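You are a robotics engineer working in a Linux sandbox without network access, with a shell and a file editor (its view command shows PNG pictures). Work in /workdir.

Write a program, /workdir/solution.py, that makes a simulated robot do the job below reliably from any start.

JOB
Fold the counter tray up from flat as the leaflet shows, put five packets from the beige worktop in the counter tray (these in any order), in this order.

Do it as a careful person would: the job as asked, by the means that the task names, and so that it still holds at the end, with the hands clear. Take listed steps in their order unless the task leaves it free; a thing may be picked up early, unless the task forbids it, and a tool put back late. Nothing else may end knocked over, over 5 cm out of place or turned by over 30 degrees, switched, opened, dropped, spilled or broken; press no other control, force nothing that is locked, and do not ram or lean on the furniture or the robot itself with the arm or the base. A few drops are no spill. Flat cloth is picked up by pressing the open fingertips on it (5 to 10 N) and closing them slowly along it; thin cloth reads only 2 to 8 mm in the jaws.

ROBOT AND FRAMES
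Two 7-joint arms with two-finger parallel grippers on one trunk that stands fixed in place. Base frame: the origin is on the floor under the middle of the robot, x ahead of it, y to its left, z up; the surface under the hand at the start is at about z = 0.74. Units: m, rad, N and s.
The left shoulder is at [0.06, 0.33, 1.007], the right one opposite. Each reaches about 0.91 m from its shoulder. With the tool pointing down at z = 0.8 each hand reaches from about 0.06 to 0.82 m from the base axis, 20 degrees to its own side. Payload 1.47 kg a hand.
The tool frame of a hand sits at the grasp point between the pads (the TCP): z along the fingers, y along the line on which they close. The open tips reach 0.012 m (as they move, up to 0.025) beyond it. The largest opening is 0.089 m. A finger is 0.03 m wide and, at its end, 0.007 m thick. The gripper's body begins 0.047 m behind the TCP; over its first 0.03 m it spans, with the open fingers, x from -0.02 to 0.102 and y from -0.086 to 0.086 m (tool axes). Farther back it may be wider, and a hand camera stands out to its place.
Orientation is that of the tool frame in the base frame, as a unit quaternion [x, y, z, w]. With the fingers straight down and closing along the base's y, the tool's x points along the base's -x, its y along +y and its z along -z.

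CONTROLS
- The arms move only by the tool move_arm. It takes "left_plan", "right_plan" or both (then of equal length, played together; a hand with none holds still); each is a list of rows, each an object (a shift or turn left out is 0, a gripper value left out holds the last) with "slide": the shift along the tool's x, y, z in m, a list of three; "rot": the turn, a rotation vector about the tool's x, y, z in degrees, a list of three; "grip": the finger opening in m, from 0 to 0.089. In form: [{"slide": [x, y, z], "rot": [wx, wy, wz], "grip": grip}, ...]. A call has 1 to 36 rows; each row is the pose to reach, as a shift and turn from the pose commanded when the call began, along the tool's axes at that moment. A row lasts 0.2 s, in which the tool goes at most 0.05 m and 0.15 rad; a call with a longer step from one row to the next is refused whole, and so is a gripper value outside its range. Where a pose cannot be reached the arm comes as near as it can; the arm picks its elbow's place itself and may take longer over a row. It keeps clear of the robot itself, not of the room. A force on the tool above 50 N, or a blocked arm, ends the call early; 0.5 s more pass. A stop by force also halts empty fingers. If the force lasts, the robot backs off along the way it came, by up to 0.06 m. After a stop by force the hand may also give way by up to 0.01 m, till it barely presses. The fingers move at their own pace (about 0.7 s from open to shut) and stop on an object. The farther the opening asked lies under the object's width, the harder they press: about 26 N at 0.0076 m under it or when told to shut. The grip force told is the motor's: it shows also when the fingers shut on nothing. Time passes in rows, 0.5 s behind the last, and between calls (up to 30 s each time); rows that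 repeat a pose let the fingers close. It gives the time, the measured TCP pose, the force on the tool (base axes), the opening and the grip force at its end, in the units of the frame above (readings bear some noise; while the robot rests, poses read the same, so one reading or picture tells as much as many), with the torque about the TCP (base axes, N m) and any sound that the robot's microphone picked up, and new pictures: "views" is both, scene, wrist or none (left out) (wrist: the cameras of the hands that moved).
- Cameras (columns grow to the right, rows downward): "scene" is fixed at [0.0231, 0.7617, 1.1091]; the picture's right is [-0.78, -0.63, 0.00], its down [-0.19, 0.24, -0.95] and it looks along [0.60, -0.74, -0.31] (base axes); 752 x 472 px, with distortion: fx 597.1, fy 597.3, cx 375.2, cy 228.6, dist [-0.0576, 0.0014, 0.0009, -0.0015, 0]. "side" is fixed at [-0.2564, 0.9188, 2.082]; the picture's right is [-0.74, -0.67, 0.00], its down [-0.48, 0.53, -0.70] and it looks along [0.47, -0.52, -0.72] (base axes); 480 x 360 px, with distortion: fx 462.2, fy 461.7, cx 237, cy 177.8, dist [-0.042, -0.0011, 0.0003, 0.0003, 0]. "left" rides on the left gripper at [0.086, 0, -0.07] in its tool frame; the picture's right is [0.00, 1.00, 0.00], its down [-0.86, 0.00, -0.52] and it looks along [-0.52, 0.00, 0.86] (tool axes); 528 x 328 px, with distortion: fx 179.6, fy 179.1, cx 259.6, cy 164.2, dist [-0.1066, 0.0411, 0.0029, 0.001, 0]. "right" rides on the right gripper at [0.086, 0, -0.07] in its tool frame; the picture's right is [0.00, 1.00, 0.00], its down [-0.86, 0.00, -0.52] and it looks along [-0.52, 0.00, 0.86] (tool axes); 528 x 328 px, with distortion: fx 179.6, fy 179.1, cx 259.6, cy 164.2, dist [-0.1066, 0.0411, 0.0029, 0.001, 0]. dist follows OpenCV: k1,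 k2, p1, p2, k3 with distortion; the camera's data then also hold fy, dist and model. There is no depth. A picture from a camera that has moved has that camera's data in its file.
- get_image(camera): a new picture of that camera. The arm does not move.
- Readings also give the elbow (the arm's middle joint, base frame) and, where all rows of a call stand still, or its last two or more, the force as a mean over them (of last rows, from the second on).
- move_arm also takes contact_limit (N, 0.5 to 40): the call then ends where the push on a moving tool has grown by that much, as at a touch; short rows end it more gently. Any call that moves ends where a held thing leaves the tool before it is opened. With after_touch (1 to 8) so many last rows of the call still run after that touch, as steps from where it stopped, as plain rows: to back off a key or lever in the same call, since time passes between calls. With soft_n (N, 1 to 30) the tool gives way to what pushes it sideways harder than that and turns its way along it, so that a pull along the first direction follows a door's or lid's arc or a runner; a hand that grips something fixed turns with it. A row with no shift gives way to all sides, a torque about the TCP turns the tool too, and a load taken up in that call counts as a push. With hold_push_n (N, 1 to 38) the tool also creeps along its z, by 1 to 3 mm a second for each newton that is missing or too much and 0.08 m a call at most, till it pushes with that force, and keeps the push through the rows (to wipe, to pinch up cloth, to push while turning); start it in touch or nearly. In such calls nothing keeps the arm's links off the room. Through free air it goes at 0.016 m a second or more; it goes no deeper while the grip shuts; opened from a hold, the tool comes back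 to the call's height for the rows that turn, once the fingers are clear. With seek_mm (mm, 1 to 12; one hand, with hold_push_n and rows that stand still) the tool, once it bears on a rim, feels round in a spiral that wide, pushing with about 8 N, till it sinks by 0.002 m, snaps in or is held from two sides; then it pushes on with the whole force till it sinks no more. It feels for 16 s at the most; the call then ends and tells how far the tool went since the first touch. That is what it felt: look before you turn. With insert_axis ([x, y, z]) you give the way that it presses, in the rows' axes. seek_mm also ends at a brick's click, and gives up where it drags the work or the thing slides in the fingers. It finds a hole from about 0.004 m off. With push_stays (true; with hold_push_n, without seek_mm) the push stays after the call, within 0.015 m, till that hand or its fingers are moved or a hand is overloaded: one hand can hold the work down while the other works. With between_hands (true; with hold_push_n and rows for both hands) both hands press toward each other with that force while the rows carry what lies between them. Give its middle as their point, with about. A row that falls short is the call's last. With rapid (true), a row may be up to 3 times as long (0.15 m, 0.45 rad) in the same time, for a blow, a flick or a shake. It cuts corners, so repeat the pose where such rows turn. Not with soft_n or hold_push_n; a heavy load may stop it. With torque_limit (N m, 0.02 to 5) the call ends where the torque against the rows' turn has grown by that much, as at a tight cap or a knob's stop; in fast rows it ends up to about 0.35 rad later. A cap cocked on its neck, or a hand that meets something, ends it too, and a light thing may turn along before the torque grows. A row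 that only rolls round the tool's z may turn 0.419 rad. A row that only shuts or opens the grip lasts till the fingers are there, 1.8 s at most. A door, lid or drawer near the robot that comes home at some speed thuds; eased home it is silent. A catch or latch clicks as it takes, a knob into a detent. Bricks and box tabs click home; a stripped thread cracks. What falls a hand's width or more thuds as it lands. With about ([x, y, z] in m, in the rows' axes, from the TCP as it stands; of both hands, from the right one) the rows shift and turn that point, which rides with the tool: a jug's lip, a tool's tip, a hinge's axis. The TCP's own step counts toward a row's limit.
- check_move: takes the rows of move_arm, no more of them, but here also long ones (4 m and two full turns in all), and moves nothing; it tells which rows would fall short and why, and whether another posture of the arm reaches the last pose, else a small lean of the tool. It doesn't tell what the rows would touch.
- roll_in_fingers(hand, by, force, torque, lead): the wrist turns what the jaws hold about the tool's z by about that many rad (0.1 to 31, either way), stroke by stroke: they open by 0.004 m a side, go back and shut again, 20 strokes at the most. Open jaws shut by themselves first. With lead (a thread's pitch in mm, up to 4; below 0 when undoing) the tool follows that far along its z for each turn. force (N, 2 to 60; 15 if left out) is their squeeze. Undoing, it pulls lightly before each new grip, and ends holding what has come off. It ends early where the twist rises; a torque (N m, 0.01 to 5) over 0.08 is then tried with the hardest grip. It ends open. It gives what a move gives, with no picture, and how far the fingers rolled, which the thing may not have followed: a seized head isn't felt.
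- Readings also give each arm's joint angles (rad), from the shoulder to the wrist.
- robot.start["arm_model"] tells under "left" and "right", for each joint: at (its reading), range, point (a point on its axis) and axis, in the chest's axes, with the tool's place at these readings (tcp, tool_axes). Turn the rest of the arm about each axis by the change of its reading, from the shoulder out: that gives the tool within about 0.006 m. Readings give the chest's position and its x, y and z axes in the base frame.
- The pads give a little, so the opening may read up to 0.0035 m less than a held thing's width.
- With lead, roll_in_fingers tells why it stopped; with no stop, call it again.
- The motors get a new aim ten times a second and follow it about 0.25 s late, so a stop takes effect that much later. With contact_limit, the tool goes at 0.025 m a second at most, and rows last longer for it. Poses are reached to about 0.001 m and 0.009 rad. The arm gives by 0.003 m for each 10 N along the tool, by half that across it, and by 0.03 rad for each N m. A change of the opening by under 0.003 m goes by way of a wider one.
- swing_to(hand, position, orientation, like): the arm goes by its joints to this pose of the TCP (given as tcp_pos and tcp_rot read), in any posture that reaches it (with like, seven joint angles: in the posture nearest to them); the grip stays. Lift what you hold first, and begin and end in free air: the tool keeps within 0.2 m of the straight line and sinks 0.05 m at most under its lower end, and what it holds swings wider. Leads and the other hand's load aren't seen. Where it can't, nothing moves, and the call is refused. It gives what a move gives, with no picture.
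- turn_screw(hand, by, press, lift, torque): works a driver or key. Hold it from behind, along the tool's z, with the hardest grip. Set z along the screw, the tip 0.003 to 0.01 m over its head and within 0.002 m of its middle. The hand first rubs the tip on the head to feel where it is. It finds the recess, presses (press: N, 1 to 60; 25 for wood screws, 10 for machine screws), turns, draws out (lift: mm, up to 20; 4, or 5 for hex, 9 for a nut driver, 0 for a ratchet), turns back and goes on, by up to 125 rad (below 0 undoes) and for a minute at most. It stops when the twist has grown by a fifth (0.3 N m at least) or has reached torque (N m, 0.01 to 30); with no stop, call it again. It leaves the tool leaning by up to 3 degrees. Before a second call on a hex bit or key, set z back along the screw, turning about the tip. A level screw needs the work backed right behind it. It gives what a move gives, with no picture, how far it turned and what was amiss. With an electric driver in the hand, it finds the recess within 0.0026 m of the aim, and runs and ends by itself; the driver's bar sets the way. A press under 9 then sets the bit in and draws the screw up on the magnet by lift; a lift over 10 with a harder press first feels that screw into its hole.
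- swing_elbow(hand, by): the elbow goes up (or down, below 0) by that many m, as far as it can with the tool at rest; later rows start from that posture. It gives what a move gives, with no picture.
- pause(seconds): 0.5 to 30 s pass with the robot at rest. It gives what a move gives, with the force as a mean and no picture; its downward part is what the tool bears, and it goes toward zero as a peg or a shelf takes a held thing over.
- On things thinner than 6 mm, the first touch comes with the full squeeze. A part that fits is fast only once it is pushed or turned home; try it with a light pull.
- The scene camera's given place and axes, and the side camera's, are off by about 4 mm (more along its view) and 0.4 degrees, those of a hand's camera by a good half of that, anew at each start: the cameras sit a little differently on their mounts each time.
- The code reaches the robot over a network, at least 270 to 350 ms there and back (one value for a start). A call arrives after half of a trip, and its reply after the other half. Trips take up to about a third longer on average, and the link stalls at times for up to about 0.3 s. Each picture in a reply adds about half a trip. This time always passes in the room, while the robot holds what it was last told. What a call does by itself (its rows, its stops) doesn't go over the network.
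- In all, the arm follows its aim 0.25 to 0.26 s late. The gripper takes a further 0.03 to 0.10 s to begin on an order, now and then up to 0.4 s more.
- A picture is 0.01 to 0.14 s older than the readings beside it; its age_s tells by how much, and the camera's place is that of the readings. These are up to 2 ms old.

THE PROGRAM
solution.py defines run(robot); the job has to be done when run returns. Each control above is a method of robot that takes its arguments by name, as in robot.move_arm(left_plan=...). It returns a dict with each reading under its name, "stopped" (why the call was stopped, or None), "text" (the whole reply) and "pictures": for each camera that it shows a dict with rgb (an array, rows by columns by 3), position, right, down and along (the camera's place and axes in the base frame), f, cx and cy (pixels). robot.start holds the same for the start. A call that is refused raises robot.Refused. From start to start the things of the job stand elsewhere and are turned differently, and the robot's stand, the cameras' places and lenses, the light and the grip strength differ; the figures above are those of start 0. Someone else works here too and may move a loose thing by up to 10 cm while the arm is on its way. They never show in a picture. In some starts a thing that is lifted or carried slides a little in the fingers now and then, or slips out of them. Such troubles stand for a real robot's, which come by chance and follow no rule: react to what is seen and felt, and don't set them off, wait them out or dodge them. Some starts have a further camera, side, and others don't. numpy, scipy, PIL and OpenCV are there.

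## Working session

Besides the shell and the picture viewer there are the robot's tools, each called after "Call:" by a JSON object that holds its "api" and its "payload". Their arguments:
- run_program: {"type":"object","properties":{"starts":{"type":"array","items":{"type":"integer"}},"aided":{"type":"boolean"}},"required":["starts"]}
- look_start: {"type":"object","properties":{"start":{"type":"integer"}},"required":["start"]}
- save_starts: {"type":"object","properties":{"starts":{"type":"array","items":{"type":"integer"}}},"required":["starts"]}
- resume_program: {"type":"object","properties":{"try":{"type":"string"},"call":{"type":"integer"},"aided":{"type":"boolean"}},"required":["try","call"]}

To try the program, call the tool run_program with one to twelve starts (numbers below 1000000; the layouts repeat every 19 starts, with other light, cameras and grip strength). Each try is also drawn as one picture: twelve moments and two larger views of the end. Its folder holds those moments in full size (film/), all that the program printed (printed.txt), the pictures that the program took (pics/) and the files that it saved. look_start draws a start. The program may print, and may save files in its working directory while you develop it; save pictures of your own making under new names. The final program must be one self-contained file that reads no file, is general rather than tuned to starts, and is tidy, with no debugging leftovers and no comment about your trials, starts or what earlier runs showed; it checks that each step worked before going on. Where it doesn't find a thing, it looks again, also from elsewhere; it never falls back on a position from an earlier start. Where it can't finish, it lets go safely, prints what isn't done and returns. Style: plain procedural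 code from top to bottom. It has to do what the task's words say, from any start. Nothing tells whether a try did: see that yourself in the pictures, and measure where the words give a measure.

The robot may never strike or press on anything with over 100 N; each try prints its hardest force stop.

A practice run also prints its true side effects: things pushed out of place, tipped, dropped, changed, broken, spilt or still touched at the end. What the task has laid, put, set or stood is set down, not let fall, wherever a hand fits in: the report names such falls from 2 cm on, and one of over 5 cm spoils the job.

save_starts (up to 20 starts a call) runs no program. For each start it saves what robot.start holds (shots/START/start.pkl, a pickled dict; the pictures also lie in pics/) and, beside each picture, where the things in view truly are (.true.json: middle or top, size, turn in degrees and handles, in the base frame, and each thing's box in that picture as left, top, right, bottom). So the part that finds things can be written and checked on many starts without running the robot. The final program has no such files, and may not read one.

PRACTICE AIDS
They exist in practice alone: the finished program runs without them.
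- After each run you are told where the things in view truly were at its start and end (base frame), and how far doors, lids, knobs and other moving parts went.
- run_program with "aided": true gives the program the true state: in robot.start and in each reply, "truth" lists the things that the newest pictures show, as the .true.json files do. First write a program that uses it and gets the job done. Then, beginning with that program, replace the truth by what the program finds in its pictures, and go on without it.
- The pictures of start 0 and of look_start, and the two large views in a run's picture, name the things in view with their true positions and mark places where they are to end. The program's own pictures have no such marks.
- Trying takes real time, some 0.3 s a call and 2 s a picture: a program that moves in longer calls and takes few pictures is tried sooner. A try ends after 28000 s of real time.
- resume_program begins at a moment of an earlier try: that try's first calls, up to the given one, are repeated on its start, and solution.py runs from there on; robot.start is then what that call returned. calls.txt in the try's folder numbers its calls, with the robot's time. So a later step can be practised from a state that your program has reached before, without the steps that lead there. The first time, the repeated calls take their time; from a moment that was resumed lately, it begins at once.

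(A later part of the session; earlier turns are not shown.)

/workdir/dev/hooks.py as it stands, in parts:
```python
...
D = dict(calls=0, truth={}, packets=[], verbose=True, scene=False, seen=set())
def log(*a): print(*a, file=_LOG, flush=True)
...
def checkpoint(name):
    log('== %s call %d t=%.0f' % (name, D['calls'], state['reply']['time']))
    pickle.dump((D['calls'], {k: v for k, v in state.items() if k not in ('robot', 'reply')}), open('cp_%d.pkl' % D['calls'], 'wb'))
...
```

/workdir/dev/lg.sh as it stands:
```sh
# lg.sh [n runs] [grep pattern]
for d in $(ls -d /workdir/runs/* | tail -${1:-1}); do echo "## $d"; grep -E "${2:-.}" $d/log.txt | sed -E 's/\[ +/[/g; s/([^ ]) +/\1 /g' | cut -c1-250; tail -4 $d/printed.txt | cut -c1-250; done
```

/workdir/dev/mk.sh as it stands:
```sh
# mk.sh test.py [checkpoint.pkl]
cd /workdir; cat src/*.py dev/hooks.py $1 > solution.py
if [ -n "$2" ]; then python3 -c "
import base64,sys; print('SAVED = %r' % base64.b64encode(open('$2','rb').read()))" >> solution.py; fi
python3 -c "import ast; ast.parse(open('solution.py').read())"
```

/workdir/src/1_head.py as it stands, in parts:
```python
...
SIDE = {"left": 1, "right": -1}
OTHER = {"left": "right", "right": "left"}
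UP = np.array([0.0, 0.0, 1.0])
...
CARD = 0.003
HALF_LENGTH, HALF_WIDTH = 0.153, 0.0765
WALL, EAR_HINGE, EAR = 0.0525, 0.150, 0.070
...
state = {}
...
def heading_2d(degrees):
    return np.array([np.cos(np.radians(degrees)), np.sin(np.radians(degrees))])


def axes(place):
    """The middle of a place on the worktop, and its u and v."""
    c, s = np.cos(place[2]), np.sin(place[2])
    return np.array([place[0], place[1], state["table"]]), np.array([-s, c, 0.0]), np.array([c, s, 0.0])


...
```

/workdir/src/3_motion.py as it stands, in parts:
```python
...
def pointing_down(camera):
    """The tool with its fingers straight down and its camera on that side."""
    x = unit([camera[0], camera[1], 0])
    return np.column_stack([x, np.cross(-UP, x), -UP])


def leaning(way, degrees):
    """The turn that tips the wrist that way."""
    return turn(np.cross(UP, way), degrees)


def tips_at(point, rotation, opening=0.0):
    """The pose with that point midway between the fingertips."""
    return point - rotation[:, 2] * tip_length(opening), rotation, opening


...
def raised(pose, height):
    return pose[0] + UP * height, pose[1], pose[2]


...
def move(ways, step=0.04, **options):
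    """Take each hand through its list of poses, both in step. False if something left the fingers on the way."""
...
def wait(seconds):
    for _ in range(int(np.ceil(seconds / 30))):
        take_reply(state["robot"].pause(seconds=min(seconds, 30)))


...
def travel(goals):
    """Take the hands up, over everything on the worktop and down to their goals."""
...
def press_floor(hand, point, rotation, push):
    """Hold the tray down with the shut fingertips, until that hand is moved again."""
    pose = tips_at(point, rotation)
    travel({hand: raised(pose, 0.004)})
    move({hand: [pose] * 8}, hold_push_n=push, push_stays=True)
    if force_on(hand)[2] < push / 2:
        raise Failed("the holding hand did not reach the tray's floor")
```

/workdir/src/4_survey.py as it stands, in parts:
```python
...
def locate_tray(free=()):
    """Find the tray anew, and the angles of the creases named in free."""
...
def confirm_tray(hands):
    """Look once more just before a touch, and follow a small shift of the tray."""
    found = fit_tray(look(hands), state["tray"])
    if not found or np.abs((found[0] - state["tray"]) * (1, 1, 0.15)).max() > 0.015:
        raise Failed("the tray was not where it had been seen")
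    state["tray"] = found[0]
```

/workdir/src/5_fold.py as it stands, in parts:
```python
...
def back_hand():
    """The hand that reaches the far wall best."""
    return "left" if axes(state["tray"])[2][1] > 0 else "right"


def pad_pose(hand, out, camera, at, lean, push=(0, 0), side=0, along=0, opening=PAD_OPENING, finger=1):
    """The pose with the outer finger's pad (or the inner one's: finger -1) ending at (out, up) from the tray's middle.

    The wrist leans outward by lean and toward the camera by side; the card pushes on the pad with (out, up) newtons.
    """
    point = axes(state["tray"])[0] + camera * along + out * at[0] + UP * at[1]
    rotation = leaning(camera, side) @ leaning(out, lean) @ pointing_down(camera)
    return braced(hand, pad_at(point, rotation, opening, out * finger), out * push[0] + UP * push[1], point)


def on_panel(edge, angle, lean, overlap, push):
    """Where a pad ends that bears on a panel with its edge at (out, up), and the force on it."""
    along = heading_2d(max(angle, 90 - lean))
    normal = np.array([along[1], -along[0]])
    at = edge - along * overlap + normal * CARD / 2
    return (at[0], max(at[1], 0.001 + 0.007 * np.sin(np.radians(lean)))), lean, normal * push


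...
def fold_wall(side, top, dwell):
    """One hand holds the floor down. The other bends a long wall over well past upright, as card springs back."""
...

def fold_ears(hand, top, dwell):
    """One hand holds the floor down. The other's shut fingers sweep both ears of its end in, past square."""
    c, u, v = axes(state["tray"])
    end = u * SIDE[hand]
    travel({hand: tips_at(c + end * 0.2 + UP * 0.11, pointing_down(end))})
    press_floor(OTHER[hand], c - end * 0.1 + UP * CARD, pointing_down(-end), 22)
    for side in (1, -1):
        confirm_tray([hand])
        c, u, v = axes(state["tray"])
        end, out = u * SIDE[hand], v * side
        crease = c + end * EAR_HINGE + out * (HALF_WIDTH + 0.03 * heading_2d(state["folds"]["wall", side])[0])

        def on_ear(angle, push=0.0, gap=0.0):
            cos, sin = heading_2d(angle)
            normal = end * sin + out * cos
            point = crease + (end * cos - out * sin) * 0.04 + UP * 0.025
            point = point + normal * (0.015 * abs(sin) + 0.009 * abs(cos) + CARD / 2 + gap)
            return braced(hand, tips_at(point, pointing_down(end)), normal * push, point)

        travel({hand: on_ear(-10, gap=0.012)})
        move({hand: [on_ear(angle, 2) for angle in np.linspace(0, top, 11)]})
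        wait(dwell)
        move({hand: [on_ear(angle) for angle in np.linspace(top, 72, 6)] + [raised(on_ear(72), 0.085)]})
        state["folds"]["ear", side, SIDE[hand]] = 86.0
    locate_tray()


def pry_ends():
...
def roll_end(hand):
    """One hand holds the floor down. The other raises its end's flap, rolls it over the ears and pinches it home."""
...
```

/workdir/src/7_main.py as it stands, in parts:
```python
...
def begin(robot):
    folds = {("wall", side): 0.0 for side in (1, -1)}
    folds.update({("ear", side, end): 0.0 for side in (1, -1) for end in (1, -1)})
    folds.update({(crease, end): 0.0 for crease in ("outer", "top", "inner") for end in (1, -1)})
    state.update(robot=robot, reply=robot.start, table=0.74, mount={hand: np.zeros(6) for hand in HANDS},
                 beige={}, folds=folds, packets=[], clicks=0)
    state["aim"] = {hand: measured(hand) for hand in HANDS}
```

```bash
cd /workdir; for r in 018 019 020; do echo $r; grep -A1 -E "^\[(125|V[0-9]+|back|end|earback|eartop)\]|dwell" runs/${r}_start10/log.txt | sed -E 's/ tq \[[^]]*\]//g; s/ p \[[^]]*\]//g; s/\[ +/[/g; s/  +/ /g; s/tray.*//' | cut -c1-150 | grep -v '^--' | paste -sd' ' | sed -E 's/ \[([A-Za-z][^ ]*\]|[0-9]+\])/\n[\1/g'; done; grep -E "^\[(Z|pinch|open|up|B)" -A1 runs/033_start10/log.txt | sed -E 's/ tq \[[^]]*\]//g; s/ p \[[^]]*\]//g; s/\[ +/[/g; s/  +/ /g; s/tray.*//' | grep -v '^--' | paste - - | cut -c1-220
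```

```text
018
[125] t=43.7 l err [3.3 0.8 3.5] f [4.1 -2. 4. ] gap 0.0000/23 | r err [2.5 5.9 14.7] f [-6.2 1.5 25.5] gap 0.0000/22 stops so far: 1, the hardest at   bw=53.1 fw=115.4 low=1.0 row=0.3 
[back] t=49.5 l err [-0.6 1.5 -0.9] f [0.1 0.2 0.3] gap 0.0000/22 | r err [5.8 5.5 16.6] f [-4.1 1.6 28.2] gap 0.0000/22 stops so far: 1, the hardest   bw=53.1 fw=75.4 lfe=-0.9 low=0.7 rfe=-0.6 
[125] t=63.7 l err [9.9 1.5 13.4] f [-0.1 0.8 -0.4] gap 0.0000/23 | r err [-2.3 0.9 4.5] f [-1.7 -1.4 0.1] gap 0.0000/23 stopped in row 2 (right hand)  bw=64.6 fw=75.0 rfe=-0.6  dwell [-0.7 -0.1 46.1]
[back] t=80.1 l err [6.4 -1.2 11.9] f [0.2 0.4 21.6] gap 0.0000/22 | r err [-0.9 -0.7 -0.3] f [0.8 -0.8 -0.1] gap 0.0000/22 stops so far: 3, the harde  bw=53.3 fw=75.0 rfe=-0.6 
[end] t=84.0 l err [-1.3 -2.2 -0.6] f [-0.1 -0.4 -0.4] gap 0.0000/23 | r err [-0.6 -0.2 0.9] f [-0.2 0.4 0.1] gap 0.0000/23 stops so far: 3, the harde  rfe=-0.6 
019
[125] t=43.0 l err [3.9 -0.3 4.7] f [5.3 -1.4 2.7] gap 0.0000/23   bw=53.2 fw=119.5 
[V12] t=44.7 l err [4.5 -1.2 7.2] f [6.8 -2.3 6.4] gap 0.0000/23   bw=53.2 fw=134.9 lfe=-1.0 rfe=-1.0 
[V25] t=46.0 l err [5.9 -3.2 11.8] f [7.7 -4.7 12.7] gap 0.0000/22   bw=53.2 fw=139.0 lfe=-7.7 rfe=-7.7 
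[V40] t=47.4 l err [8.2 -5.1 17.2] f [8.2 -6. 19.9] gap 0.0000/22   bw=53.2 fw=144.1 lfe=-19.5 rfe=-19.5 
[back] t=50.1 l err [-0.6 -0.3 0.9] f [-0.7 -0.2 -0.8] gap 0.0000/23   bw=53.2 fw=79.0 lfe=-7.4 rfe=-7.4 
[125] t=62.4 r err [-0.6 1.3 3. ] f [-4.6 -0.1 4.8] gap 0.0000/23   bw=121.9 fw=78.9 rfe=-7.4 
[V12] t=64.0 r err [1.2 1.2 6. ] f [-3.9 -0.5 9. ] gap 0.0000/23   bw=136.0 fw=78.9 lbe=-2.2 lfe=-7.4 rbe=-2.2 rfe=-7.4 
[V22] t=65.4 r err [2.6 2.2 7.8] f [-2.3 -0.2 10.9] gap 0.0000/23   bw=137.7 fw=78.9 lbe=-5.9 lfe=-7.4 rbe=-5.9 rfe=-7.4  dwell [-3.3 -0.7 9.8]  look bw=137.9 fw=78.9 lbe=-6.8 lfe=-7.4 rbe=-6.8 rfe=-7.4 
[back] t=89.3 r err [-0.2 0.1 0.3] f [-0.1 -0.5 0.1] gap 0.0000/22   bw=82.1 fw=78.9 lbe=-0.5 lfe=-7.4 rbe=-0.5 rfe=-7.4 
[end] t=93.1 l err [-1.7 -0.7 1.6] f [-0.4 0. 1. ] gap 0.0000/23 | r err [0.3 1. 0.1] f [0. 0.7 0.1] gap 0.0000/23   lbe=-0.5 lfe=-7.4 rbe=-0.5 rfe=-7.4 
020
[125] t=102.9 l err [3.2 0.3 1.5] f [5. 0.3 1.9] gap 0.0001/22   bw=82.1 fw=129.3 lbe=-0.5 lfe=-7.4 rfe=-7.4 
[V12] t=104.5 l err [5.5 -0.5 5.5] f [6.6 -2.5 5.6] gap 0.0001/22   bw=82.0 fw=139.4 lbe=-0.5 lfe=-11.2 low=0.9 rfe=-11.2 
[V25] t=105.9 l err [7.1 -3.3 10.6] f [7. -5.1 12.7] gap 0.0001/23   bw=82.0 fw=143.5 lbe=-0.5 lfe=-19.5 low=0.9 rfe=-19.5  dwell [5.1 -2.5 12. ]  look bw=81.9 fw=145.3 lbe=-0.5 lfe=-25.4 low=0.8 rfe=-25.4 
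[back] t=170.9 l err [1.6 0.7 0. ] f [0.1 0.1 0.2] gap 0.0001/22   bw=81.9 fw=86.5 lbe=-0.5 lfe=-11.1 low=0.8 rfe=-11.1 
[eartop] t=185.1 l err [1.1 0.8 -0.9] f [-1.1 -0.1 -0.1] gap 0.0001/23   bw=81.9 fw=79.7 lbe=-0.5 lfe=-11.1 low=0.8 rfe=154.8 
[earback] t=187.8 l err [1.8 1.2 -0.9] f [0.8 0.5 1.3] gap 0.0001/23   bw=81.9 fw=79.2 lbe=-0.5 lfe=-11.1 low=0.7 rfe=81.8 
[eartop] t=194.4 l err [1.4 0.3 0.3] f [0.7 0.8 0. ] gap 0.0001/23   bw=77.0 lbe=-0.5 lfe=-11.1 low=0.7 rbe=159.8 rfe=81.8 
[earback] t=197.2 l err [1.9 0.7 -1.3] f [-0.2 0.2 0.4] gap 0.0001/22   bw=76.6 fw=79.2 lbe=-0.5 lfe=-11.1 low=0.7 rbe=84.3 
[eartop] t=208.8 r err [-0.7 -0.1 0.2] f [0.4 0.9 0.2] gap 0.0000/23   bw=76.6 fw=82.0 lfe=152.5 low=0.5 rbe=84.2 rfe=81.7  dwell [-0.9 0.6 0.7]
[earback] t=217.5 r err [-0.8 -0.5 0.8] f [-0.8 -0.3 0.8] gap 0.0000/22   bw=76.6 fw=81.0 lfe=88.3 low=0.4 rbe=84.2 rfe=81.7 
[eartop] t=224.2 r err [-0.4 -0.8 -0.2] f [0.4 -0.9 1.2] gap 0.0000/22   lbe=145.1 lfe=88.3 low=0.3 rbe=84.2 rfe=81.7  dwell [0.9 -0.7 0.4]
[earback] t=247.8 r err [-0. -1.7 -1.6] f [-1.2 0.6 0.1] gap 0.0000/23   bw=80.0 fw=81.0 lbe=85.8 low=0.3 rbe=84.1 rfe=81.7 
[end] t=251.8 l err [2.2 -0.6 0.5] f [0. -0.4 -0.1] gap 0.0001/23 | r err [-0.7 -0.3 -0.7] f [0.2 0.3 0.1] gap 0.0000/23   lbe=85.8 lfe=88.3 low=0.3 rbe=84.1 rfe=81.7 
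[B20] t=286.0 l err [0.2 0.5 1.1] f [-1.2 1.6 0.4] gap 0.0604/0 	 lbe=85.6 lfe=88.1 lwt=3.4 rbe=84.0 rfe=81.5 riw=23.6 row=19.4 rwt=9.9 
[B50] t=288.8 l err [1. 0.9 0.9] f [-1.7 1. 0.7] gap 0.0604/1 	 lbe=85.6 lfe=88.1 lwt=3.4 rbe=84.0 rfe=81.5 riw=21.8 row=54.4 rwt=8.9 
[B88] t=291.4 l err [-0.5 1.5 2. ] f [-1. 3.4 1.4] gap 0.0605/2 	 lbe=85.6 lfe=88.1 lwt=3.4 rbe=106.5 rfe=108.3 riw=28.8 row=93.0 rwt=17.3 
[B90/94] t=293.4 l err [0.3 -1.1 2.9] f [-1.2 1.1 3.8] gap 0.0606/1 	 lbe=85.6 lfe=88.1 lwt=3.4 rbe=102.4 rfe=103.9 riw=30.2 row=92.3 rwt=56.3 
[open] t=299.7 l err [0.8 -0.3 1.9] f [0.3 -1. 1.7] gap 0.0545/1 	 lbe=85.6 lfe=88.1 lwt=3.3 rbe=88.4 rfe=88.3 riw=29.0 row=83.7 rwt=67.1 
[Z48] t=304.5 l err [-0.1 0.2 1.6] f [1.7 1.6 0.1] gap 0.0404/3 	 lbe=85.6 lfe=88.1 lwt=3.3 rbe=89.7 rfe=89.6 riw=45.7 row=89.1 rwt=96.4 
[Z18] t=306.0 l err [0.2 -0.3 1.4] f [-2.1 1.4 0.7] gap 0.0294/3 	 lbe=85.6 lfe=88.1 lwt=3.3 rbe=89.6 rfe=89.6 riw=58.8 row=89.2 rwt=97.8 
[Z0] t=307.8 l err [0.8 -1. 3.1] f [2.1 -2.1 0.2] gap 0.0142/14 	 lbe=85.6 lfe=88.1 lwt=3.3 rbe=89.6 rfe=89.6 riw=103.7 row=89.4 rwt=70.8 
[pinch] t=309.3 l err [0.3 0.7 2.8] f [-1.6 2.7 4.7] gap 0.0092/28 	 lbe=85.6 lfe=88.0 lwt=3.3 rbe=89.7 rfe=89.7 riw=109.9 row=90.0 rwt=70.1 
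[open] t=311.3 l err [0.3 0.4 2.8] f [-0.2 -0.4 0.3] gap 0.0303/0 	 lbe=85.6 lfe=88.0 lwt=3.3 rbe=89.6 rfe=89.6 riw=103.9 row=89.6 rwt=75.1 
[up] t=313.0 l err [-1. -0.5 0.8] f [-0.5 -1.1 0.8] gap 0.0303/0 	 lbe=85.6 lfe=88.0 lwt=3.3 rbe=89.6 rfe=89.6 riw=102.8 row=89.6 rwt=76.2 
```

```bash
cd /workdir; cat > dev/t2.py <<'E'
def run(robot):
    begin(robot); D['scene'] = True
    fold_wall(1, 152, 120); fold_wall(-1, 152, 240); checkpoint('walls')
    wait(120); locate_tray([('wall', 1), ('wall', -1)])
E
sh dev/mk.sh dev/t2.py runs/035_start10/cp_32.pkl
```

```text
(no output)
```

Call:
{"api": "resume_program", "payload": {"try": "035_start10", "call": 32, "aided": true}}

```text
start 10: the program crashed; ended at 205 s after 29 calls; force stops 1, the hardest at 50 N; side effects: counter tray is still touched; counter tray back is still touched; picture: runs/036_start10/film.png
truly, at the start (base frame, m): counter tray middle [0.509, -0.016, 0.741], turned 104.0 degrees; packet middle [0.417, 0.362, 0.76], turned -96.0 degrees; counter tray inside top [0.505, -0.016, 0.743], turned 104.0 degrees; packet middle [0.512, 0.327, 0.76], turned -85.0 degrees; packet middle [0.624, -0.371, 0.76], turned -84.0 degrees; packet middle [0.706, 0.231, 0.76], turned -80.0 degrees; packet middle [0.433, -0.336, 0.76], turned -100.0 degrees; counter tray right inner wall middle [0.453, 0.217, 0.741], turned to 0.0 degrees (shut 90.0, open 0.0); counter tray right wall top middle [0.46, 0.188, 0.741], turned to 0.0 degrees (shut 90.0, open 0.0); counter tray right outer wall middle [0.467, 0.159, 0.741], turned to 0.0 degrees (shut 90.0, open 0.0); counter tray right front ear middle [0.565, 0.187, 0.741], turned to 0.0 degrees (shut 90.0, open 0.0); counter tray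 left back ear middle [0.453, -0.219, 0.741], turned to 0.0 degrees (shut 90.0, open 0.0); counter tray left outer wall middle [0.551, -0.191, 0.741], turned to 0.0 degrees (shut 90.0, open 0.0); counter tray right back ear middle [0.367, 0.14, 0.741], turned to 0.0 degrees (shut 90.0, open 0.0); counter tray back wall middle [0.409, -0.04, 0.741], turned to 0.0 degrees (shut 90.0, open 0.0); counter tray left wall top middle [0.558, -0.22, 0.741], turned to 0.0 degrees (shut 90.0, open 0.0)
truly, at the end (base frame, m): counter tray middle [0.514, -0.015, 0.742], turned 106.0 degrees; packet middle [0.417, 0.362, 0.76], turned -96.0 degrees; counter tray inside top [0.511, -0.016, 0.743], turned 106.0 degrees; packet middle [0.512, 0.327, 0.76], turned -85.0 degrees; packet middle [0.624, -0.371, 0.76], turned -84.0 degrees; packet middle [0.706, 0.231, 0.76], turned -80.0 degrees; packet middle [0.433, -0.336, 0.76], turned -100.0 degrees; counter tray back wall middle [0.417, -0.042, 0.752], turned to 22.9 degrees (shut 90.0, open 0.0); counter tray front wall middle [0.591, 0.007, 0.768], turned to 84.2 degrees (shut 90.0, open 0.0); counter tray right outer wall middle [0.466, 0.158, 0.742], turned to 0.1 degrees (shut 90.0, open 0.0); counter tray right front ear middle [0.541, 0.184, 0.767], turned to -0.7 degrees (shut 90.0, open 0.0); counter tray right wall top middle [0.458, 0.187, 0.742], turned to -0.0 degrees (shut 90.0, open 0.0); counter tray left back ear middle [0.468, -0.219, 0.752], turned to -0.0 degrees (shut 90.0, open 0.0); counter tray right back ear middle [0.368, 0.136, 0.752], turned to -0.0 degrees (shut 90.0, open 0.0); counter tray left outer wall middle [0.563, -0.188, 0.742], turned to 0.2 degrees (shut 90.0, open 0.0); counter tray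 right inner wall middle [0.45, 0.215, 0.742], turned to -0.0 degrees (shut 90.0, open 0.0)
truly, parts that move: counter tray right inner wall turns from 90 (shut) to 0 (open) degrees: 0 at the start, 0 to 0 on the way, -0 at the end; counter tray right wall top turns from 90 (shut) to 0 (open) degrees: 0 at the start, 0 to 0 on the way, -0 at the end; counter tray right outer wall turns from 90 (shut) to 0 (open) degrees: 0 at the start, 0 to 0.1 on the way, 0.1 at the end; counter tray right front ear turns from 90 (shut) to 0 (open) degrees: 0 at the start, -14.3 to 0 on the way, -0.7 at the end; counter tray left back ear turns from 90 (shut) to 0 (open) degrees: 0 at the start, 0 to 0 on the way, -0 at the end; counter tray left outer wall turns from 90 (shut) to 0 (open) degrees: 0 at the start, 0 to 0.4 on the way, 0.2 at the end; counter tray right back ear turns from 90 (shut) to 0 (open) degrees: 0 at the start, 0 to 0 on the way, -0 at the end; counter tray back wall turns from 90 (shut) to 0 (open) degrees: 0 at the start, 0 to 43.9 on the way, 22.9 at the end
Traceback (most recent call last):
  File "solution.py", line 833, in run
    fold_wall(1, 152, 120); fold_wall(-1, 152, 240); checkpoint('walls')
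                            ~~~~~~~~~^^^^^^^^^^^^^^
  File "solution.py", line 668, in fold_wall
    move({hand: [on_wall(angle, 8) for angle in np.linspace(start, top, 14)]}, 0.008)
    ~~~~^^^^^^^^^^^^^^^^^^^^^^^^^^^^^^^^^^^^^^^^^^^^^^^^^^^^^^^^^^^^^^^^^^^^^^^^^^^^^
  File "solution.py", line 805, in move
    try: return _move(ways, step, **options)
                ~~~~~^^^^^^^^^^^^^^^^^^^^^^^
  File "solution.py", line 471, in move
    raise Failed(stopped)
<run_path>.Failed: stopped in row 7 (left hand): the force on the tool passed its limit at 50 N (the readings are from after the stop); the commanded pose is now the measured one
```

```bash
cd /workdir; sh dev/lg.sh
```

```text
## /workdir/runs/036_start10
   37 press_floor:4 r e[0.5 5.2 4.8] f[-3 -7 30] g0 W 12 16 | L E 0 0 F 0 -0 -0 | R E 0 0 F 0 -0 -0
  confirmed err [1.4 -1.9 -0.4]
   40 fold_wall:19 l e[0.2 -0.7 0.4] f[0 -1 0] g56 | r e f[-5 -7 30] g0 W 12 16 | L E 0 0 F 0 -0 -0 | R E 0 0 F 0 -0 -0
   42 fold_wall:20 l e[-3.4 7.5 11.4] f[-2 7 12] g57 | r e f[-3 -7 30] g0 W 139 16 | L E -8 0 F 0 -0 -0 | R E -8 0 F 0 -0 -0
   48 fold_wall:22 l e[0.4 0.2 -2. ] f[1 0 0] g56 | r e f[-1 -5 28] g0 W 84 16 | L E -1 0 F 0 -0 -0 | R E -1 -0 F 0 -0 -0
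  located 52 [505 -13 14] err [0.1 -1.1 0.2] wall1=83 || W 84 16 | L E -1 0 F 0 -0 -0 | R E -1 -0 F 0 -0 -0
   56 press_floor:4 l e[-3.1 3.9 5. ] f[7 -5 25] g0 W 84 16 | L E -1 -0 F 0 -0 -0 | R E -1 -0 F 0 -0 -0
  confirmed err [-1. -1. 0.3]
   59 fold_wall:19 l e f[6 -5 25] g0 | r e[-0.1 -0.8 0.9] f[0 0 1] g56 W 84 16 | L E -1 -0 F 0 -0 -0 | R E -1 -0 F 0 -0 -0
      STOP 60 stopped in row 7 (left hand): the force on the tool passed its limit at 50 N (the readings are from after the stop); the commanded
   61 fold_wall:20 r e[5.5 -75.6 -6.1] f[-1 -1 -1] g56 W 84 23 | L E -1 -0 F 0 -0 -0 | R E -1 -0 F 0 -0 -0
                ~~~~~^^^^^^^^^^^^^^^^^^^^^^^
  File "solution.py", line 471, in move
    raise Failed(stopped)
<run_path>.Failed: stopped in row 7 (left hand): the force on the tool passed its limit at 50 N (the readings are from after the stop); the commanded pose is now the measured one
```

```bash
cd /workdir; cat > dev/t2.py <<'E'
def fold_wall(side, top, dwell):
    hand = back_hand() if side == 1 else OTHER[back_hand()]

    def pose(at, lean, push=(0, 0), tilt=0):
        _, u, v = axes(state["tray"])
        at = (at[0], at[1] + 0.015 * np.sin(np.radians(tilt)))
        return pad_pose(hand, v * side, u * SIDE[hand], at, lean, push, tilt, 0.018)

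    def on_wall(angle, push, gap=0.0):
        edge = (HALF_WIDTH + gap, CARD / 2) + WALL * heading_2d(angle)
        return pose(*on_panel(edge, angle, 14, 0.013, push), np.interp(angle, (15, 90), (4, 16)))

    start = state["folds"]["wall", side]
    c, u, v = axes(state["tray"])
    travel({hand: raised(on_wall(start, 0, 0.01), 0.08)})
    held = -u * SIDE[hand]
    press_floor(OTHER[hand], c + held * 0.035 + UP * CARD, leaning(held, 22) @ pointing_down(held), 22)
    confirm_tray([hand])
    move({hand: [raised(on_wall(start, 0, 0.008), 0.05), on_wall(start, 0, 0.008)]})
    for angle in (start, 22, 28, 35, 42, 50, 60, 75, 90, 110, 130):
        move({hand: [on_wall(angle, min(angle / 10, 7))]}, 0.004); log('   cmd', angle)
    for push in top:
        move({hand: [on_wall(150, push)]}, 0.004)
    wait(dwell)
    move({hand: [on_wall(angle, 0) for angle in np.linspace(150, 80, 6)] + [raised(on_wall(80, 0, 0.005), 0.06)]})
    state["folds"]["wall", side] = 85.0
    locate_tray([("wall", side)])
def run(robot):
    begin(robot); D['scene'] = True
    fold_wall(1, (15, 25, 35, 45), 30); fold_wall(-1, (15, 25, 35), 30); checkpoint('walls')
E
sh dev/mk.sh dev/t2.py runs/035_start10/cp_32.pkl
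```

```text
(no output)
```

Call:
{"api": "resume_program", "payload": {"try": "035_start10", "call": 32, "aided": true}}

```text
start 10: the program ran to its end; ended at 202 s after 87 calls; force stops 0; side effects: none; picture: runs/037_start10/film.png
truly, at the start (base frame, m): counter tray middle [0.509, -0.016, 0.741], turned 104.0 degrees; packet middle [0.417, 0.362, 0.76], turned -96.0 degrees; counter tray inside top [0.505, -0.016, 0.743], turned 104.0 degrees; packet middle [0.512, 0.327, 0.76], turned -85.0 degrees; packet middle [0.624, -0.371, 0.76], turned -84.0 degrees; packet middle [0.706, 0.231, 0.76], turned -80.0 degrees; packet middle [0.433, -0.336, 0.76], turned -100.0 degrees; counter tray right inner wall middle [0.453, 0.217, 0.741], turned to 0.0 degrees (shut 90.0, open 0.0); counter tray right wall top middle [0.46, 0.188, 0.741], turned to 0.0 degrees (shut 90.0, open 0.0); counter tray right outer wall middle [0.467, 0.159, 0.741], turned to 0.0 degrees (shut 90.0, open 0.0); counter tray right front ear middle [0.565, 0.187, 0.741], turned to 0.0 degrees (shut 90.0, open 0.0); counter tray left back ear middle [0.453, -0.219, 0.741], turned to 0.0 degrees (shut 90.0, open 0.0); counter tray left outer wall middle [0.551, -0.191, 0.741], turned to 0.0 degrees (shut 90.0, open 0.0); counter tray right back ear middle [0.367, 0.14, 0.741], turned to 0.0 degrees (shut 90.0, open 0.0); counter tray back wall middle [0.409, -0.04, 0.741], turned to 0.0 degrees (shut 90.0, open 0.0); counter tray left wall top middle [0.558, -0.22, 0.741], turned to 0.0 degrees (shut 90.0, open 0.0)
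truly, at the end (base frame, m): counter tray middle [0.513, -0.016, 0.741], turned 107.0 degrees; packet middle [0.417, 0.362, 0.76], turned -96.0 degrees; counter tray inside top [0.509, -0.017, 0.743], turned 107.0 degrees; packet middle [0.512, 0.327, 0.76], turned -85.0 degrees; packet middle [0.624, -0.371, 0.76], turned -84.0 degrees; packet middle [0.706, 0.231, 0.76], turned -80.0 degrees; packet middle [0.433, -0.336, 0.76], turned -100.0 degrees; counter tray left outer wall middle [0.566, -0.188, 0.742], turned to 0.2 degrees (shut 90.0, open 0.0); counter tray right outer wall middle [0.46, 0.156, 0.742], turned to 0.2 degrees (shut 90.0, open 0.0); counter tray right front ear middle [0.555, 0.18, 0.769], turned to -45.0 degrees (shut 90.0, open 0.0); counter tray left wall top middle [0.575, -0.216, 0.742], turned to -0.0 degrees (shut 90.0, open 0.0); counter tray right wall top middle [0.451, 0.185, 0.742], turned to -0.0 degrees (shut 90.0, open 0.0); counter tray left front ear middle [0.658, -0.153, 0.769], turned to -44.9 degrees (shut 90.0, open 0.0); counter tray right inner wall middle [0.442, 0.213, 0.742], turned to -0.0 degrees (shut 90.0, open 0.0); counter tray left inner wall middle [0.583, -0.244, 0.742], turned to -0.0 degrees (shut 90.0, open 0.0); counter tray left back ear middle [0.471, -0.221, 0.75], turned to -0.0 degrees (shut 90.0, open 0.0)
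truly, parts that move: counter tray right inner wall turns from 90 (shut) to 0 (open) degrees: 0 at the start, 0 to 0 on the way, -0 at the end; counter tray right wall top turns from 90 (shut) to 0 (open) degrees: 0 at the start, 0 to 0 on the way, -0 at the end; counter tray right outer wall turns from 90 (shut) to 0 (open) degrees: 0 at the start, 0 to 0.2 on the way, 0.2 at the end; counter tray right front ear turns from 90 (shut) to 0 (open) degrees: 0 at the start, -78.9 to 0 on the way, -45 at the end; counter tray left back ear turns from 90 (shut) to 0 (open) degrees: 0 at the start, 0 to 0 on the way, -0 at the end; counter tray left outer wall turns from 90 (shut) to 0 (open) degrees: 0 at the start, 0 to 0.4 on the way, 0.2 at the end; counter tray right back ear turns from 90 (shut) to 0 (open) degrees: 0 at the start, 0 to 0 on the way, -0 at the end; counter tray back wall turns from 90 (shut) to 0 (open) degrees: 0 at the start, 0 to 36.4 on the way, 18.7 at the end
```

```bash
cd /workdir; sh dev/lg.sh | sed -E 's/F -?0 -?0 -?0//g'
```

```text
## /workdir/runs/037_start10
   37 press_floor:4 r e[-0.3 3.7 5. ] f[-3 -5 21] g0 W 12 16 | L E 0 0  | R E 0 0 
  confirmed err [1.3 -2. -0.1]
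   40 fold_wall:18 l e[-0.4 -0.2 -0. ] f[0 0 0] g56 | r e f[-4 -4 22] g0 W 12 16 | L E 0 0  | R E 0 0 
   42 fold_wall:20 l e[-0.3 0.1 0.2] f[0 0 1] g56 | r e f[-3 -3 22] g0 W 12 16 | L E 0 0  | R E 0 0 
   cmd 11.53475149016998
   44 fold_wall:20 l e[0.3 1.4 -0.2] f[-2 5 -2] g56 | r e f[-2 -4 22] g0 W 19 16 | L E 0 0  | R E 0 0 
   cmd 22
   46 fold_wall:20 l e[0.7 2.1 -1.4] f[-2 6 -3] g56 | r e f[-2 -5 21] g0 W 24 16 | L E 0 0  | R E 0 0 
   cmd 28
   48 fold_wall:20 l e[1.5 3.1 -2. ] f[-1 6 -3] g57 | r e f[-2 -6 23] g0 W 30 16 | L E 0 0  | R E 0 -0 
   cmd 35
   50 fold_wall:20 l e[2.5 3.5 -2.1] f[0 7 -4] g57 | r e f[-2 -6 23] g0 W 37 16 | L E 0 0  | R E 0 -0 
   cmd 42
   52 fold_wall:20 l e[2.3 3.4 -0.9] f[-1 7 -3] g57 | r e f[-2 -7 24] g0 W 46 16 | L E 0 0  | R E 0 -0 
   cmd 50
   54 fold_wall:20 l e[2.2 4.4 -0.7] f[1 7 -2] g57 | r e f[-3 -7 23] g0 W 56 16 | L E 0 0  | R E 0 -0 
   cmd 60
   56 fold_wall:20 l e[2.2 3.2 0.2] f[0 7 -2] g57 | r e f[-2 -8 23] g0 W 75 16 | L E 0 0  | R E 0 -0 
   cmd 75
   58 fold_wall:20 l e[1.2 3.3 0.5] f[0 5 -2] g57 | r e f[-2 -7 24] g0 W 88 16 | L E 0 0  | R E 0 -0 
   cmd 90
   60 fold_wall:20 l e[0.7 5.1 2.8] f[0 7 1] g57 | r e f[-3 -6 23] g0 W 104 16 | L E 0 0  | R E 0 -0 
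   cmd 110
   62 fold_wall:20 l e[-0.4 5.7 5.9] f[-1 5 5] g57 | r e f[-2 -6 22] g0 W 122 16 | L E 0 0  | R E 0 -0 
   cmd 130
   64 fold_wall:22 l e[-2.5 9.3 12.4] f[-1 8 13] g57 | r e f[-3 -5 21] g0 W 142 16 | L E -16 0  | R E -16 -0 
   66 fold_wall:22 l e[-4. 12.4 16. ] f[-3 11 17] g58 | r e f[-3 -6 21] g0 W 148 16 | L E -32 0  | R E -32 -0 
   68 fold_wall:22 l e[-5.2 13.6 15.8] f[-7 14 16] g59 | r e f[-3 -7 24] g0 W 160 16 | L E -75 0  | R E -75 -0 
   70 fold_wall:22 l e[-6.4 18.5 21.6] f[-8 19 21] g60 | r e f[-1 -6 23] g0 W 161 16 | L E -78 0  | R E -78 -0 
   73 fold_wall:24 l e[-0.9 0.8 -0.2] f[1 0 0] g56 | r e f[-1 -7 24] g0 W 97 16 | L E -45 0  | R E -45 -0 
  located 77 [505 -14 16] err [0.4 -0.9 -0.4] wall1=96 || W 97 16 | L E -45 0  | R E -45 -0 
   81 press_floor:4 l e[-2.5 4.2 5. ] f[6 -4 23] g0 W 97 16 | L E -45 -0  | R E -45 -0 
  confirmed err [-0.5 -1.5 -0.5]
   84 fold_wall:18 l e f[5 -3 23] g0 | r e[-1.3 -1. -0.6] f[1 0 0] g56 W 97 16 | L E -45 -0  | R E -45 -0 
   86 fold_wall:20 l e f[3 -4 22] g0 | r e[0.3 -1. -0.1] f[0 0 -1] g56 W 97 16 | L E -45 -0  | R E -45 -0 
   cmd 16.342429981430275
   88 fold_wall:20 l e f[4 -2 22] g0 | r e[0. -1.8 -0.6] f[0 -3 -1] g56 W 97 19 | L E -45 -0  | R E -45 -0 
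   cmd 22
   90 fold_wall:20 l e f[4 -2 22] g0 | r e[-0. -2.2 -0.6] f[1 -3 -2] g56 W 97 26 | L E -45 -0  | R E -45 -0 
   cmd 28
   92 fold_wall:20 l e f[3 0 22] g0 | r e[-0.5 -2.2 -1.3] f[-1 -3 -2] g56 W 96 31 | L E -45 -0  | R E -45 -0 
   cmd 35
   94 fold_wall:20 l e f[2 0 22] g0 | r e[-0.4 -3.5 -3. ] f[0 -5 -2] g57 W 96 36 | L E -45 -0  | R E -45 -0 
   cmd 42
   96 fold_wall:20 l e f[2 2 21] g0 | r e[-0.5 -1.2 0.2] f[-1 1 0] g56 W 96 19 | L E -45 -0  | R E -45 -0 
   cmd 50
   98 fold_wall:20 l e f[3 2 23] g0 | r e[-0. -0.7 0.2] f[1 -1 -1] g56 W 96 19 | L E -45 -0  | R E -45 -0 
   cmd 60
   100 fold_wall:20 l e f[3 2 23] g0 | r e[0.6 -0.8 -0.1] f[0 0 0] g56 W 96 19 | L E -45 -0  | R E -45 -0 
   cmd 75
   102 fold_wall:20 l e f[2 2 23] g0 | r e[0.1 -0.5 -0.4] f[0 0 0] g56 W 96 19 | L E -45 -0  | R E -45 -0 
   cmd 90
   104 fold_wall:20 l e f[2 3 22] g0 | r e[0.5 -0.7 0.5] f[0 0 0] g56 W 96 19 | L E -45 -0  | R E -45 -0 
   cmd 110
   106 fold_wall:20 l e f[3 1 22] g0 | r e[-0.1 -0.6 -0.3] f[0 1 0] g56 W 96 19 | L E -45 -0  | R E -45 -0 
   cmd 130
   108 fold_wall:22 l e f[1 2 21] g0 | r e[-0.5 -1. -0.6] f[0 -1 0] g56 W 96 19 | L E -45 -0  | R E -45 -0 
   110 fold_wall:22 l e f[2 3 22] g0 | r e[-0.4 -0.3 -0.1] f[0 0 0] g56 W 96 19 | L E -45 -0  | R E -45 -0 
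   112 fold_wall:22 l e f[2 3 23] g0 | r e[-0.7 -0.8 -0.4] f[0 1 0] g56 W 96 19 | L E -45 -0  | R E -45 -0 
   115 fold_wall:24 l e f[2 2 22] g0 | r e[0.5 -0.5 -0.4] f[-1 -1 0] g56 W 96 19 | L E -45 -0  | R E -45 -0 
  located 119 [513 -17 17] err [-0.2 -0.9 0.1] wall-1=36 || W 96 19 | L E -45 -0  | R E -45 -0 
== walls call 119 t=200
```

```bash
cd /workdir; python3 - <<'E'
p='/workdir/src/5_fold.py'; s=open(p).read()
s=s.replace("rotation = leaning(camera, side) @ leaning(out, lean) @ pointing_down(camera)","rotation = leaning(out, lean) @ leaning(camera, side) @ pointing_down(camera)")
a=s.index("    def pose(at, lean, push=(0, 0), tilt=0):"); b=s.index("def fold_ears")
s=s[:a]+'''    def on_wall(angle, push, gap=0.0):
        _, u, v = axes(state["tray"])
        edge = (HALF_WIDTH + gap, CARD / 2) + WALL * heading_2d(angle)
        overlap = np.interp(angle, (20, 60, 80, 110), (0.011, 0.016, 0.016, 0.011))
        tilt = np.interp(angle, (25, 90), (0, 16))
        return pad_pose(hand, v * side, u * SIDE[hand], *on_panel(edge, angle, 14, overlap, push), tilt, 0.018)

    start = state["folds"]["wall", side]
    c, u, v = axes(state["tray"])
    travel({hand: raised(on_wall(start, 0, 0.01), 0.08)})
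    held = -u * SIDE[hand]
    press_floor(OTHER[hand], c + held * 0.035 + UP * CARD, leaning(held, 22) @ pointing_down(held), 22)
    confirm_tray([hand])
    move({hand: [raised(on_wall(start, 0, 0.008), 0.05), on_wall(start, 0, 0.008)]})
    angles = np.linspace(start, top, 24)
    move({hand: [on_wall(angle, np.interp(angle, (start, start + 12, 130, 150), (1, 8, 8, 19))) for angle in angles]}, 0.004)
    wait(dwell)
    move({hand: [on_wall(angle, 0) for angle in np.linspace(top, 78, 6)] + [raised(on_wall(78, 0, 0.005), 0.06)]})
    state["folds"].update({("wall", side): 90.0, ("ear", side, 1): -15.0, ("ear", side, -1): -15.0})
    locate_tray([("wall", side), ("ear", side, 1), ("ear", side, -1)])


'''+s[b:]
s=s.replace('''        travel({hand: on_ear(-10, gap=0.012)})
        move({hand: [on_ear(angle, 2) for angle in np.linspace(0, top, 11)]})''','''        start = state["folds"]["ear", side, SIDE[hand]] - 10
        travel({hand: on_ear(start, gap=0.012)})
        move({hand: [on_ear(angle, 2) for angle in np.linspace(start, top, 13)]})''')
s=s.replace("* 0.04 + UP * 0.025","* 0.04 + UP * 0.018")
open(p,'w').write(s)
E
cat > dev/t2.py <<'E'
def run(robot):
    begin(robot); D['scene'] = True
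    fold_wall(1, 150, 30); fold_wall(-1, 150, 30); checkpoint('walls')
    fold_ears('left', 152, 5); fold_ears('right', 152, 5); checkpoint('ears')
    pry_ends(); checkpoint('ends pried')
    roll_end('left'); checkpoint('left'); roll_end('right'); checkpoint('right')
E
sh dev/mk.sh dev/t2.py runs/035_start10/cp_32.pkl
```

```text
(no output)
```

Call:
{"api": "resume_program", "payload": {"try": "035_start10", "call": 32, "aided": true}}

```text
start 10: the program crashed; ended at 111 s after 20 calls; force stops 1, the hardest at 50 N; side effects: counter tray is still touched; picture: runs/038_start10/film.png
truly, at the start (base frame, m): counter tray middle [0.509, -0.016, 0.741], turned 104.0 degrees; packet middle [0.417, 0.362, 0.76], turned -96.0 degrees; counter tray inside top [0.505, -0.016, 0.743], turned 104.0 degrees; packet middle [0.512, 0.327, 0.76], turned -85.0 degrees; packet middle [0.624, -0.371, 0.76], turned -84.0 degrees; packet middle [0.706, 0.231, 0.76], turned -80.0 degrees; packet middle [0.433, -0.336, 0.76], turned -100.0 degrees; counter tray right inner wall middle [0.453, 0.217, 0.741], turned to 0.0 degrees (shut 90.0, open 0.0); counter tray right wall top middle [0.46, 0.188, 0.741], turned to 0.0 degrees (shut 90.0, open 0.0); counter tray right outer wall middle [0.467, 0.159, 0.741], turned to 0.0 degrees (shut 90.0, open 0.0); counter tray right front ear middle [0.565, 0.187, 0.741], turned to 0.0 degrees (shut 90.0, open 0.0); counter tray left back ear middle [0.453, -0.219, 0.741], turned to 0.0 degrees (shut 90.0, open 0.0); counter tray left outer wall middle [0.551, -0.191, 0.741], turned to 0.0 degrees (shut 90.0, open 0.0); counter tray right back ear middle [0.367, 0.14, 0.741], turned to 0.0 degrees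 (shut 90.0, open 0.0); counter tray back wall middle [0.409, -0.04, 0.741], turned to 0.0 degrees (shut 90.0, open 0.0); counter tray left wall top middle [0.558, -0.22, 0.741], turned to 0.0 degrees (shut 90.0, open 0.0)
truly, at the end (base frame, m): counter tray middle [0.506, -0.013, 0.741], turned 105.0 degrees; packet middle [0.417, 0.362, 0.76], turned -96.0 degrees; counter tray inside top [0.502, -0.015, 0.743], turned 105.0 degrees; packet middle [0.512, 0.327, 0.76], turned -85.0 degrees; packet middle [0.624, -0.371, 0.76], turned -84.0 degrees; packet middle [0.706, 0.231, 0.76], turned -80.0 degrees; packet middle [0.433, -0.336, 0.76], turned -100.0 degrees; counter tray front wall middle [0.578, 0.006, 0.768], turned to 95.0 degrees (shut 90.0, open 0.0); counter tray back wall middle [0.407, -0.04, 0.749], turned to 16.2 degrees (shut 90.0, open 0.0); counter tray right outer wall middle [0.459, 0.16, 0.742], turned to 0.1 degrees (shut 90.0, open 0.0); counter tray right front ear middle [0.553, 0.182, 0.769], turned to -40.4 degrees (shut 90.0, open 0.0); counter tray right wall top middle [0.451, 0.189, 0.742], turned to -0.0 degrees (shut 90.0, open 0.0); counter tray right back ear middle [0.361, 0.138, 0.749], turned to -0.0 degrees (shut 90.0, open 0.0); counter tray left back ear middle [0.457, -0.218, 0.749], turned to -0.0 degrees (shut 90.0, open 0.0); counter tray right inner wall middle [0.444, 0.218, 0.742], turned to -0.0 degrees (shut 90.0, open 0.0); counter tray left outer wall middle [0.553, -0.187, 0.742], turned to 0.1 degrees (shut 90.0, open 0.0)
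truly, parts that move: counter tray right inner wall turns from 90 (shut) to 0 (open) degrees: 0 at the start, 0 to 0 on the way, -0 at the end; counter tray right wall top turns from 90 (shut) to 0 (open) degrees: 0 at the start, 0 to 0 on the way, -0 at the end; counter tray right outer wall turns from 90 (shut) to 0 (open) degrees: 0 at the start, 0 to 0.1 on the way, 0.1 at the end; counter tray right front ear turns from 90 (shut) to 0 (open) degrees: 0 at the start, -71.5 to 0 on the way, -40.4 at the end; counter tray left back ear turns from 90 (shut) to 0 (open) degrees: 0 at the start, 0 to 0 on the way, -0 at the end; counter tray left outer wall turns from 90 (shut) to 0 (open) degrees: 0 at the start, 0 to 0.4 on the way, 0.1 at the end; counter tray right back ear turns from 90 (shut) to 0 (open) degrees: 0 at the start, 0 to 0 on the way, -0 at the end; counter tray back wall turns from 90 (shut) to 0 (open) degrees: 0 at the start, 0 to 16.2 on the way, 16.2 at the end
Traceback (most recent call last):
  File "solution.py", line 833, in run
    fold_wall(1, 150, 30); fold_wall(-1, 150, 30); checkpoint('walls')
                           ~~~~~~~~~^^^^^^^^^^^^^
  File "solution.py", line 663, in fold_wall
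    press_floor(OTHER[hand], c + held * 0.035 + UP * CARD, leaning(held, 22) @ pointing_down(held), 22)
    ~~~~~~~~~~~^^^^^^^^^^^^^^^^^^^^^^^^^^^^^^^^^^^^^^^^^^^^^^^^^^^^^^^^^^^^^^^^^^^^^^^^^^^^^^^^^^^^^^^^
  File "solution.py", line 525, in press_floor
    travel({hand: raised(pose, 0.004)})
    ~~~~~~^^^^^^^^^^^^^^^^^^^^^^^^^^^^^
  File "solution.py", line 502, in travel
    kept = move(ways)
  File "solution.py", line 805, in move
    try: return _move(ways, step, **options)
                ~~~~~^^^^^^^^^^^^^^^^^^^^^^^
  File "solution.py", line 471, in move
    raise Failed(stopped)
<run_path>.Failed: stopped in row 10 (left hand): the force on the tool passed its limit at 50 N (the readings are from after the stop); the commanded pose is now the measured one
```

```bash
cd /workdir; sh dev/lg.sh | sed -E 's/F -?0 -?0 -?0//g' | grep -vE "confirmed|press_floor"
```

```text
## /workdir/runs/038_start10
   40 fold_wall:17 l e[-0.1 -0.6 0.1] f[0 0 0] g56 | r e f[-4 -6 23] g0 W 12 16 | L E 0 0  | R E 0 0 
   43 fold_wall:19 l e[-3.4 13.7 18. ] f[-2 12 18] g58 | r e f[-2 -8 23] g0 W 146 16 | L E -24 0  | R E -24 -0 
   46 fold_wall:21 l e[-0.1 -1.1 -0.4] f[0 0 0] g56 | r e f[-1 -7 22] g0 W 95 16 | L E -40 0  | R E -40 -0 
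  located 50 [506 -14 15] err [0.4 0. -0. ] wall1=94 ear11=-42 ear1-1=-41 || W 95 16 | L E -40 0  | R E -40 -0 
      STOP 52 stopped in row 10 (left hand): the force on the tool passed its limit at 50 N (the readings are from after the stop); the commande
                ~~~~~^^^^^^^^^^^^^^^^^^^^^^^
  File "solution.py", line 471, in move
    raise Failed(stopped)
<run_path>.Failed: stopped in row 10 (left hand): the force on the tool passed its limit at 50 N (the readings are from after the stop); the commanded pose is now the measured one
```

```bash
cd /workdir; python3 - <<'E'
p='/workdir/src/3_motion.py'; s=open(p).read()
s=s.replace('''    pose = tips_at(point, rotation)
    travel({hand: raised(pose, 0.004)})
''','''    pose = tips_at(point + UP * 0.015 * abs(rotation[2, 0]), rotation)
    travel({hand: raised(pose, 0.02)})
    move({hand: [raised(pose, 0.002)]}, 0.006)
''').replace("move({hand: [pose] * 8}","move({hand: [state[\"aim\"][hand]] * 10}")
open(p,'w').write(s)
p='/workdir/src/5_fold.py'; s=open(p).read()
s=s.replace("(1, 8, 8, 19)","(1, 8, 8, 17)")
open(p,'w').write(s)
E
sed -i 's/150, 30/148, 30/g' dev/t2.py
sh dev/mk.sh dev/t2.py runs/035_start10/cp_32.pkl
```

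```text
(no output)
```

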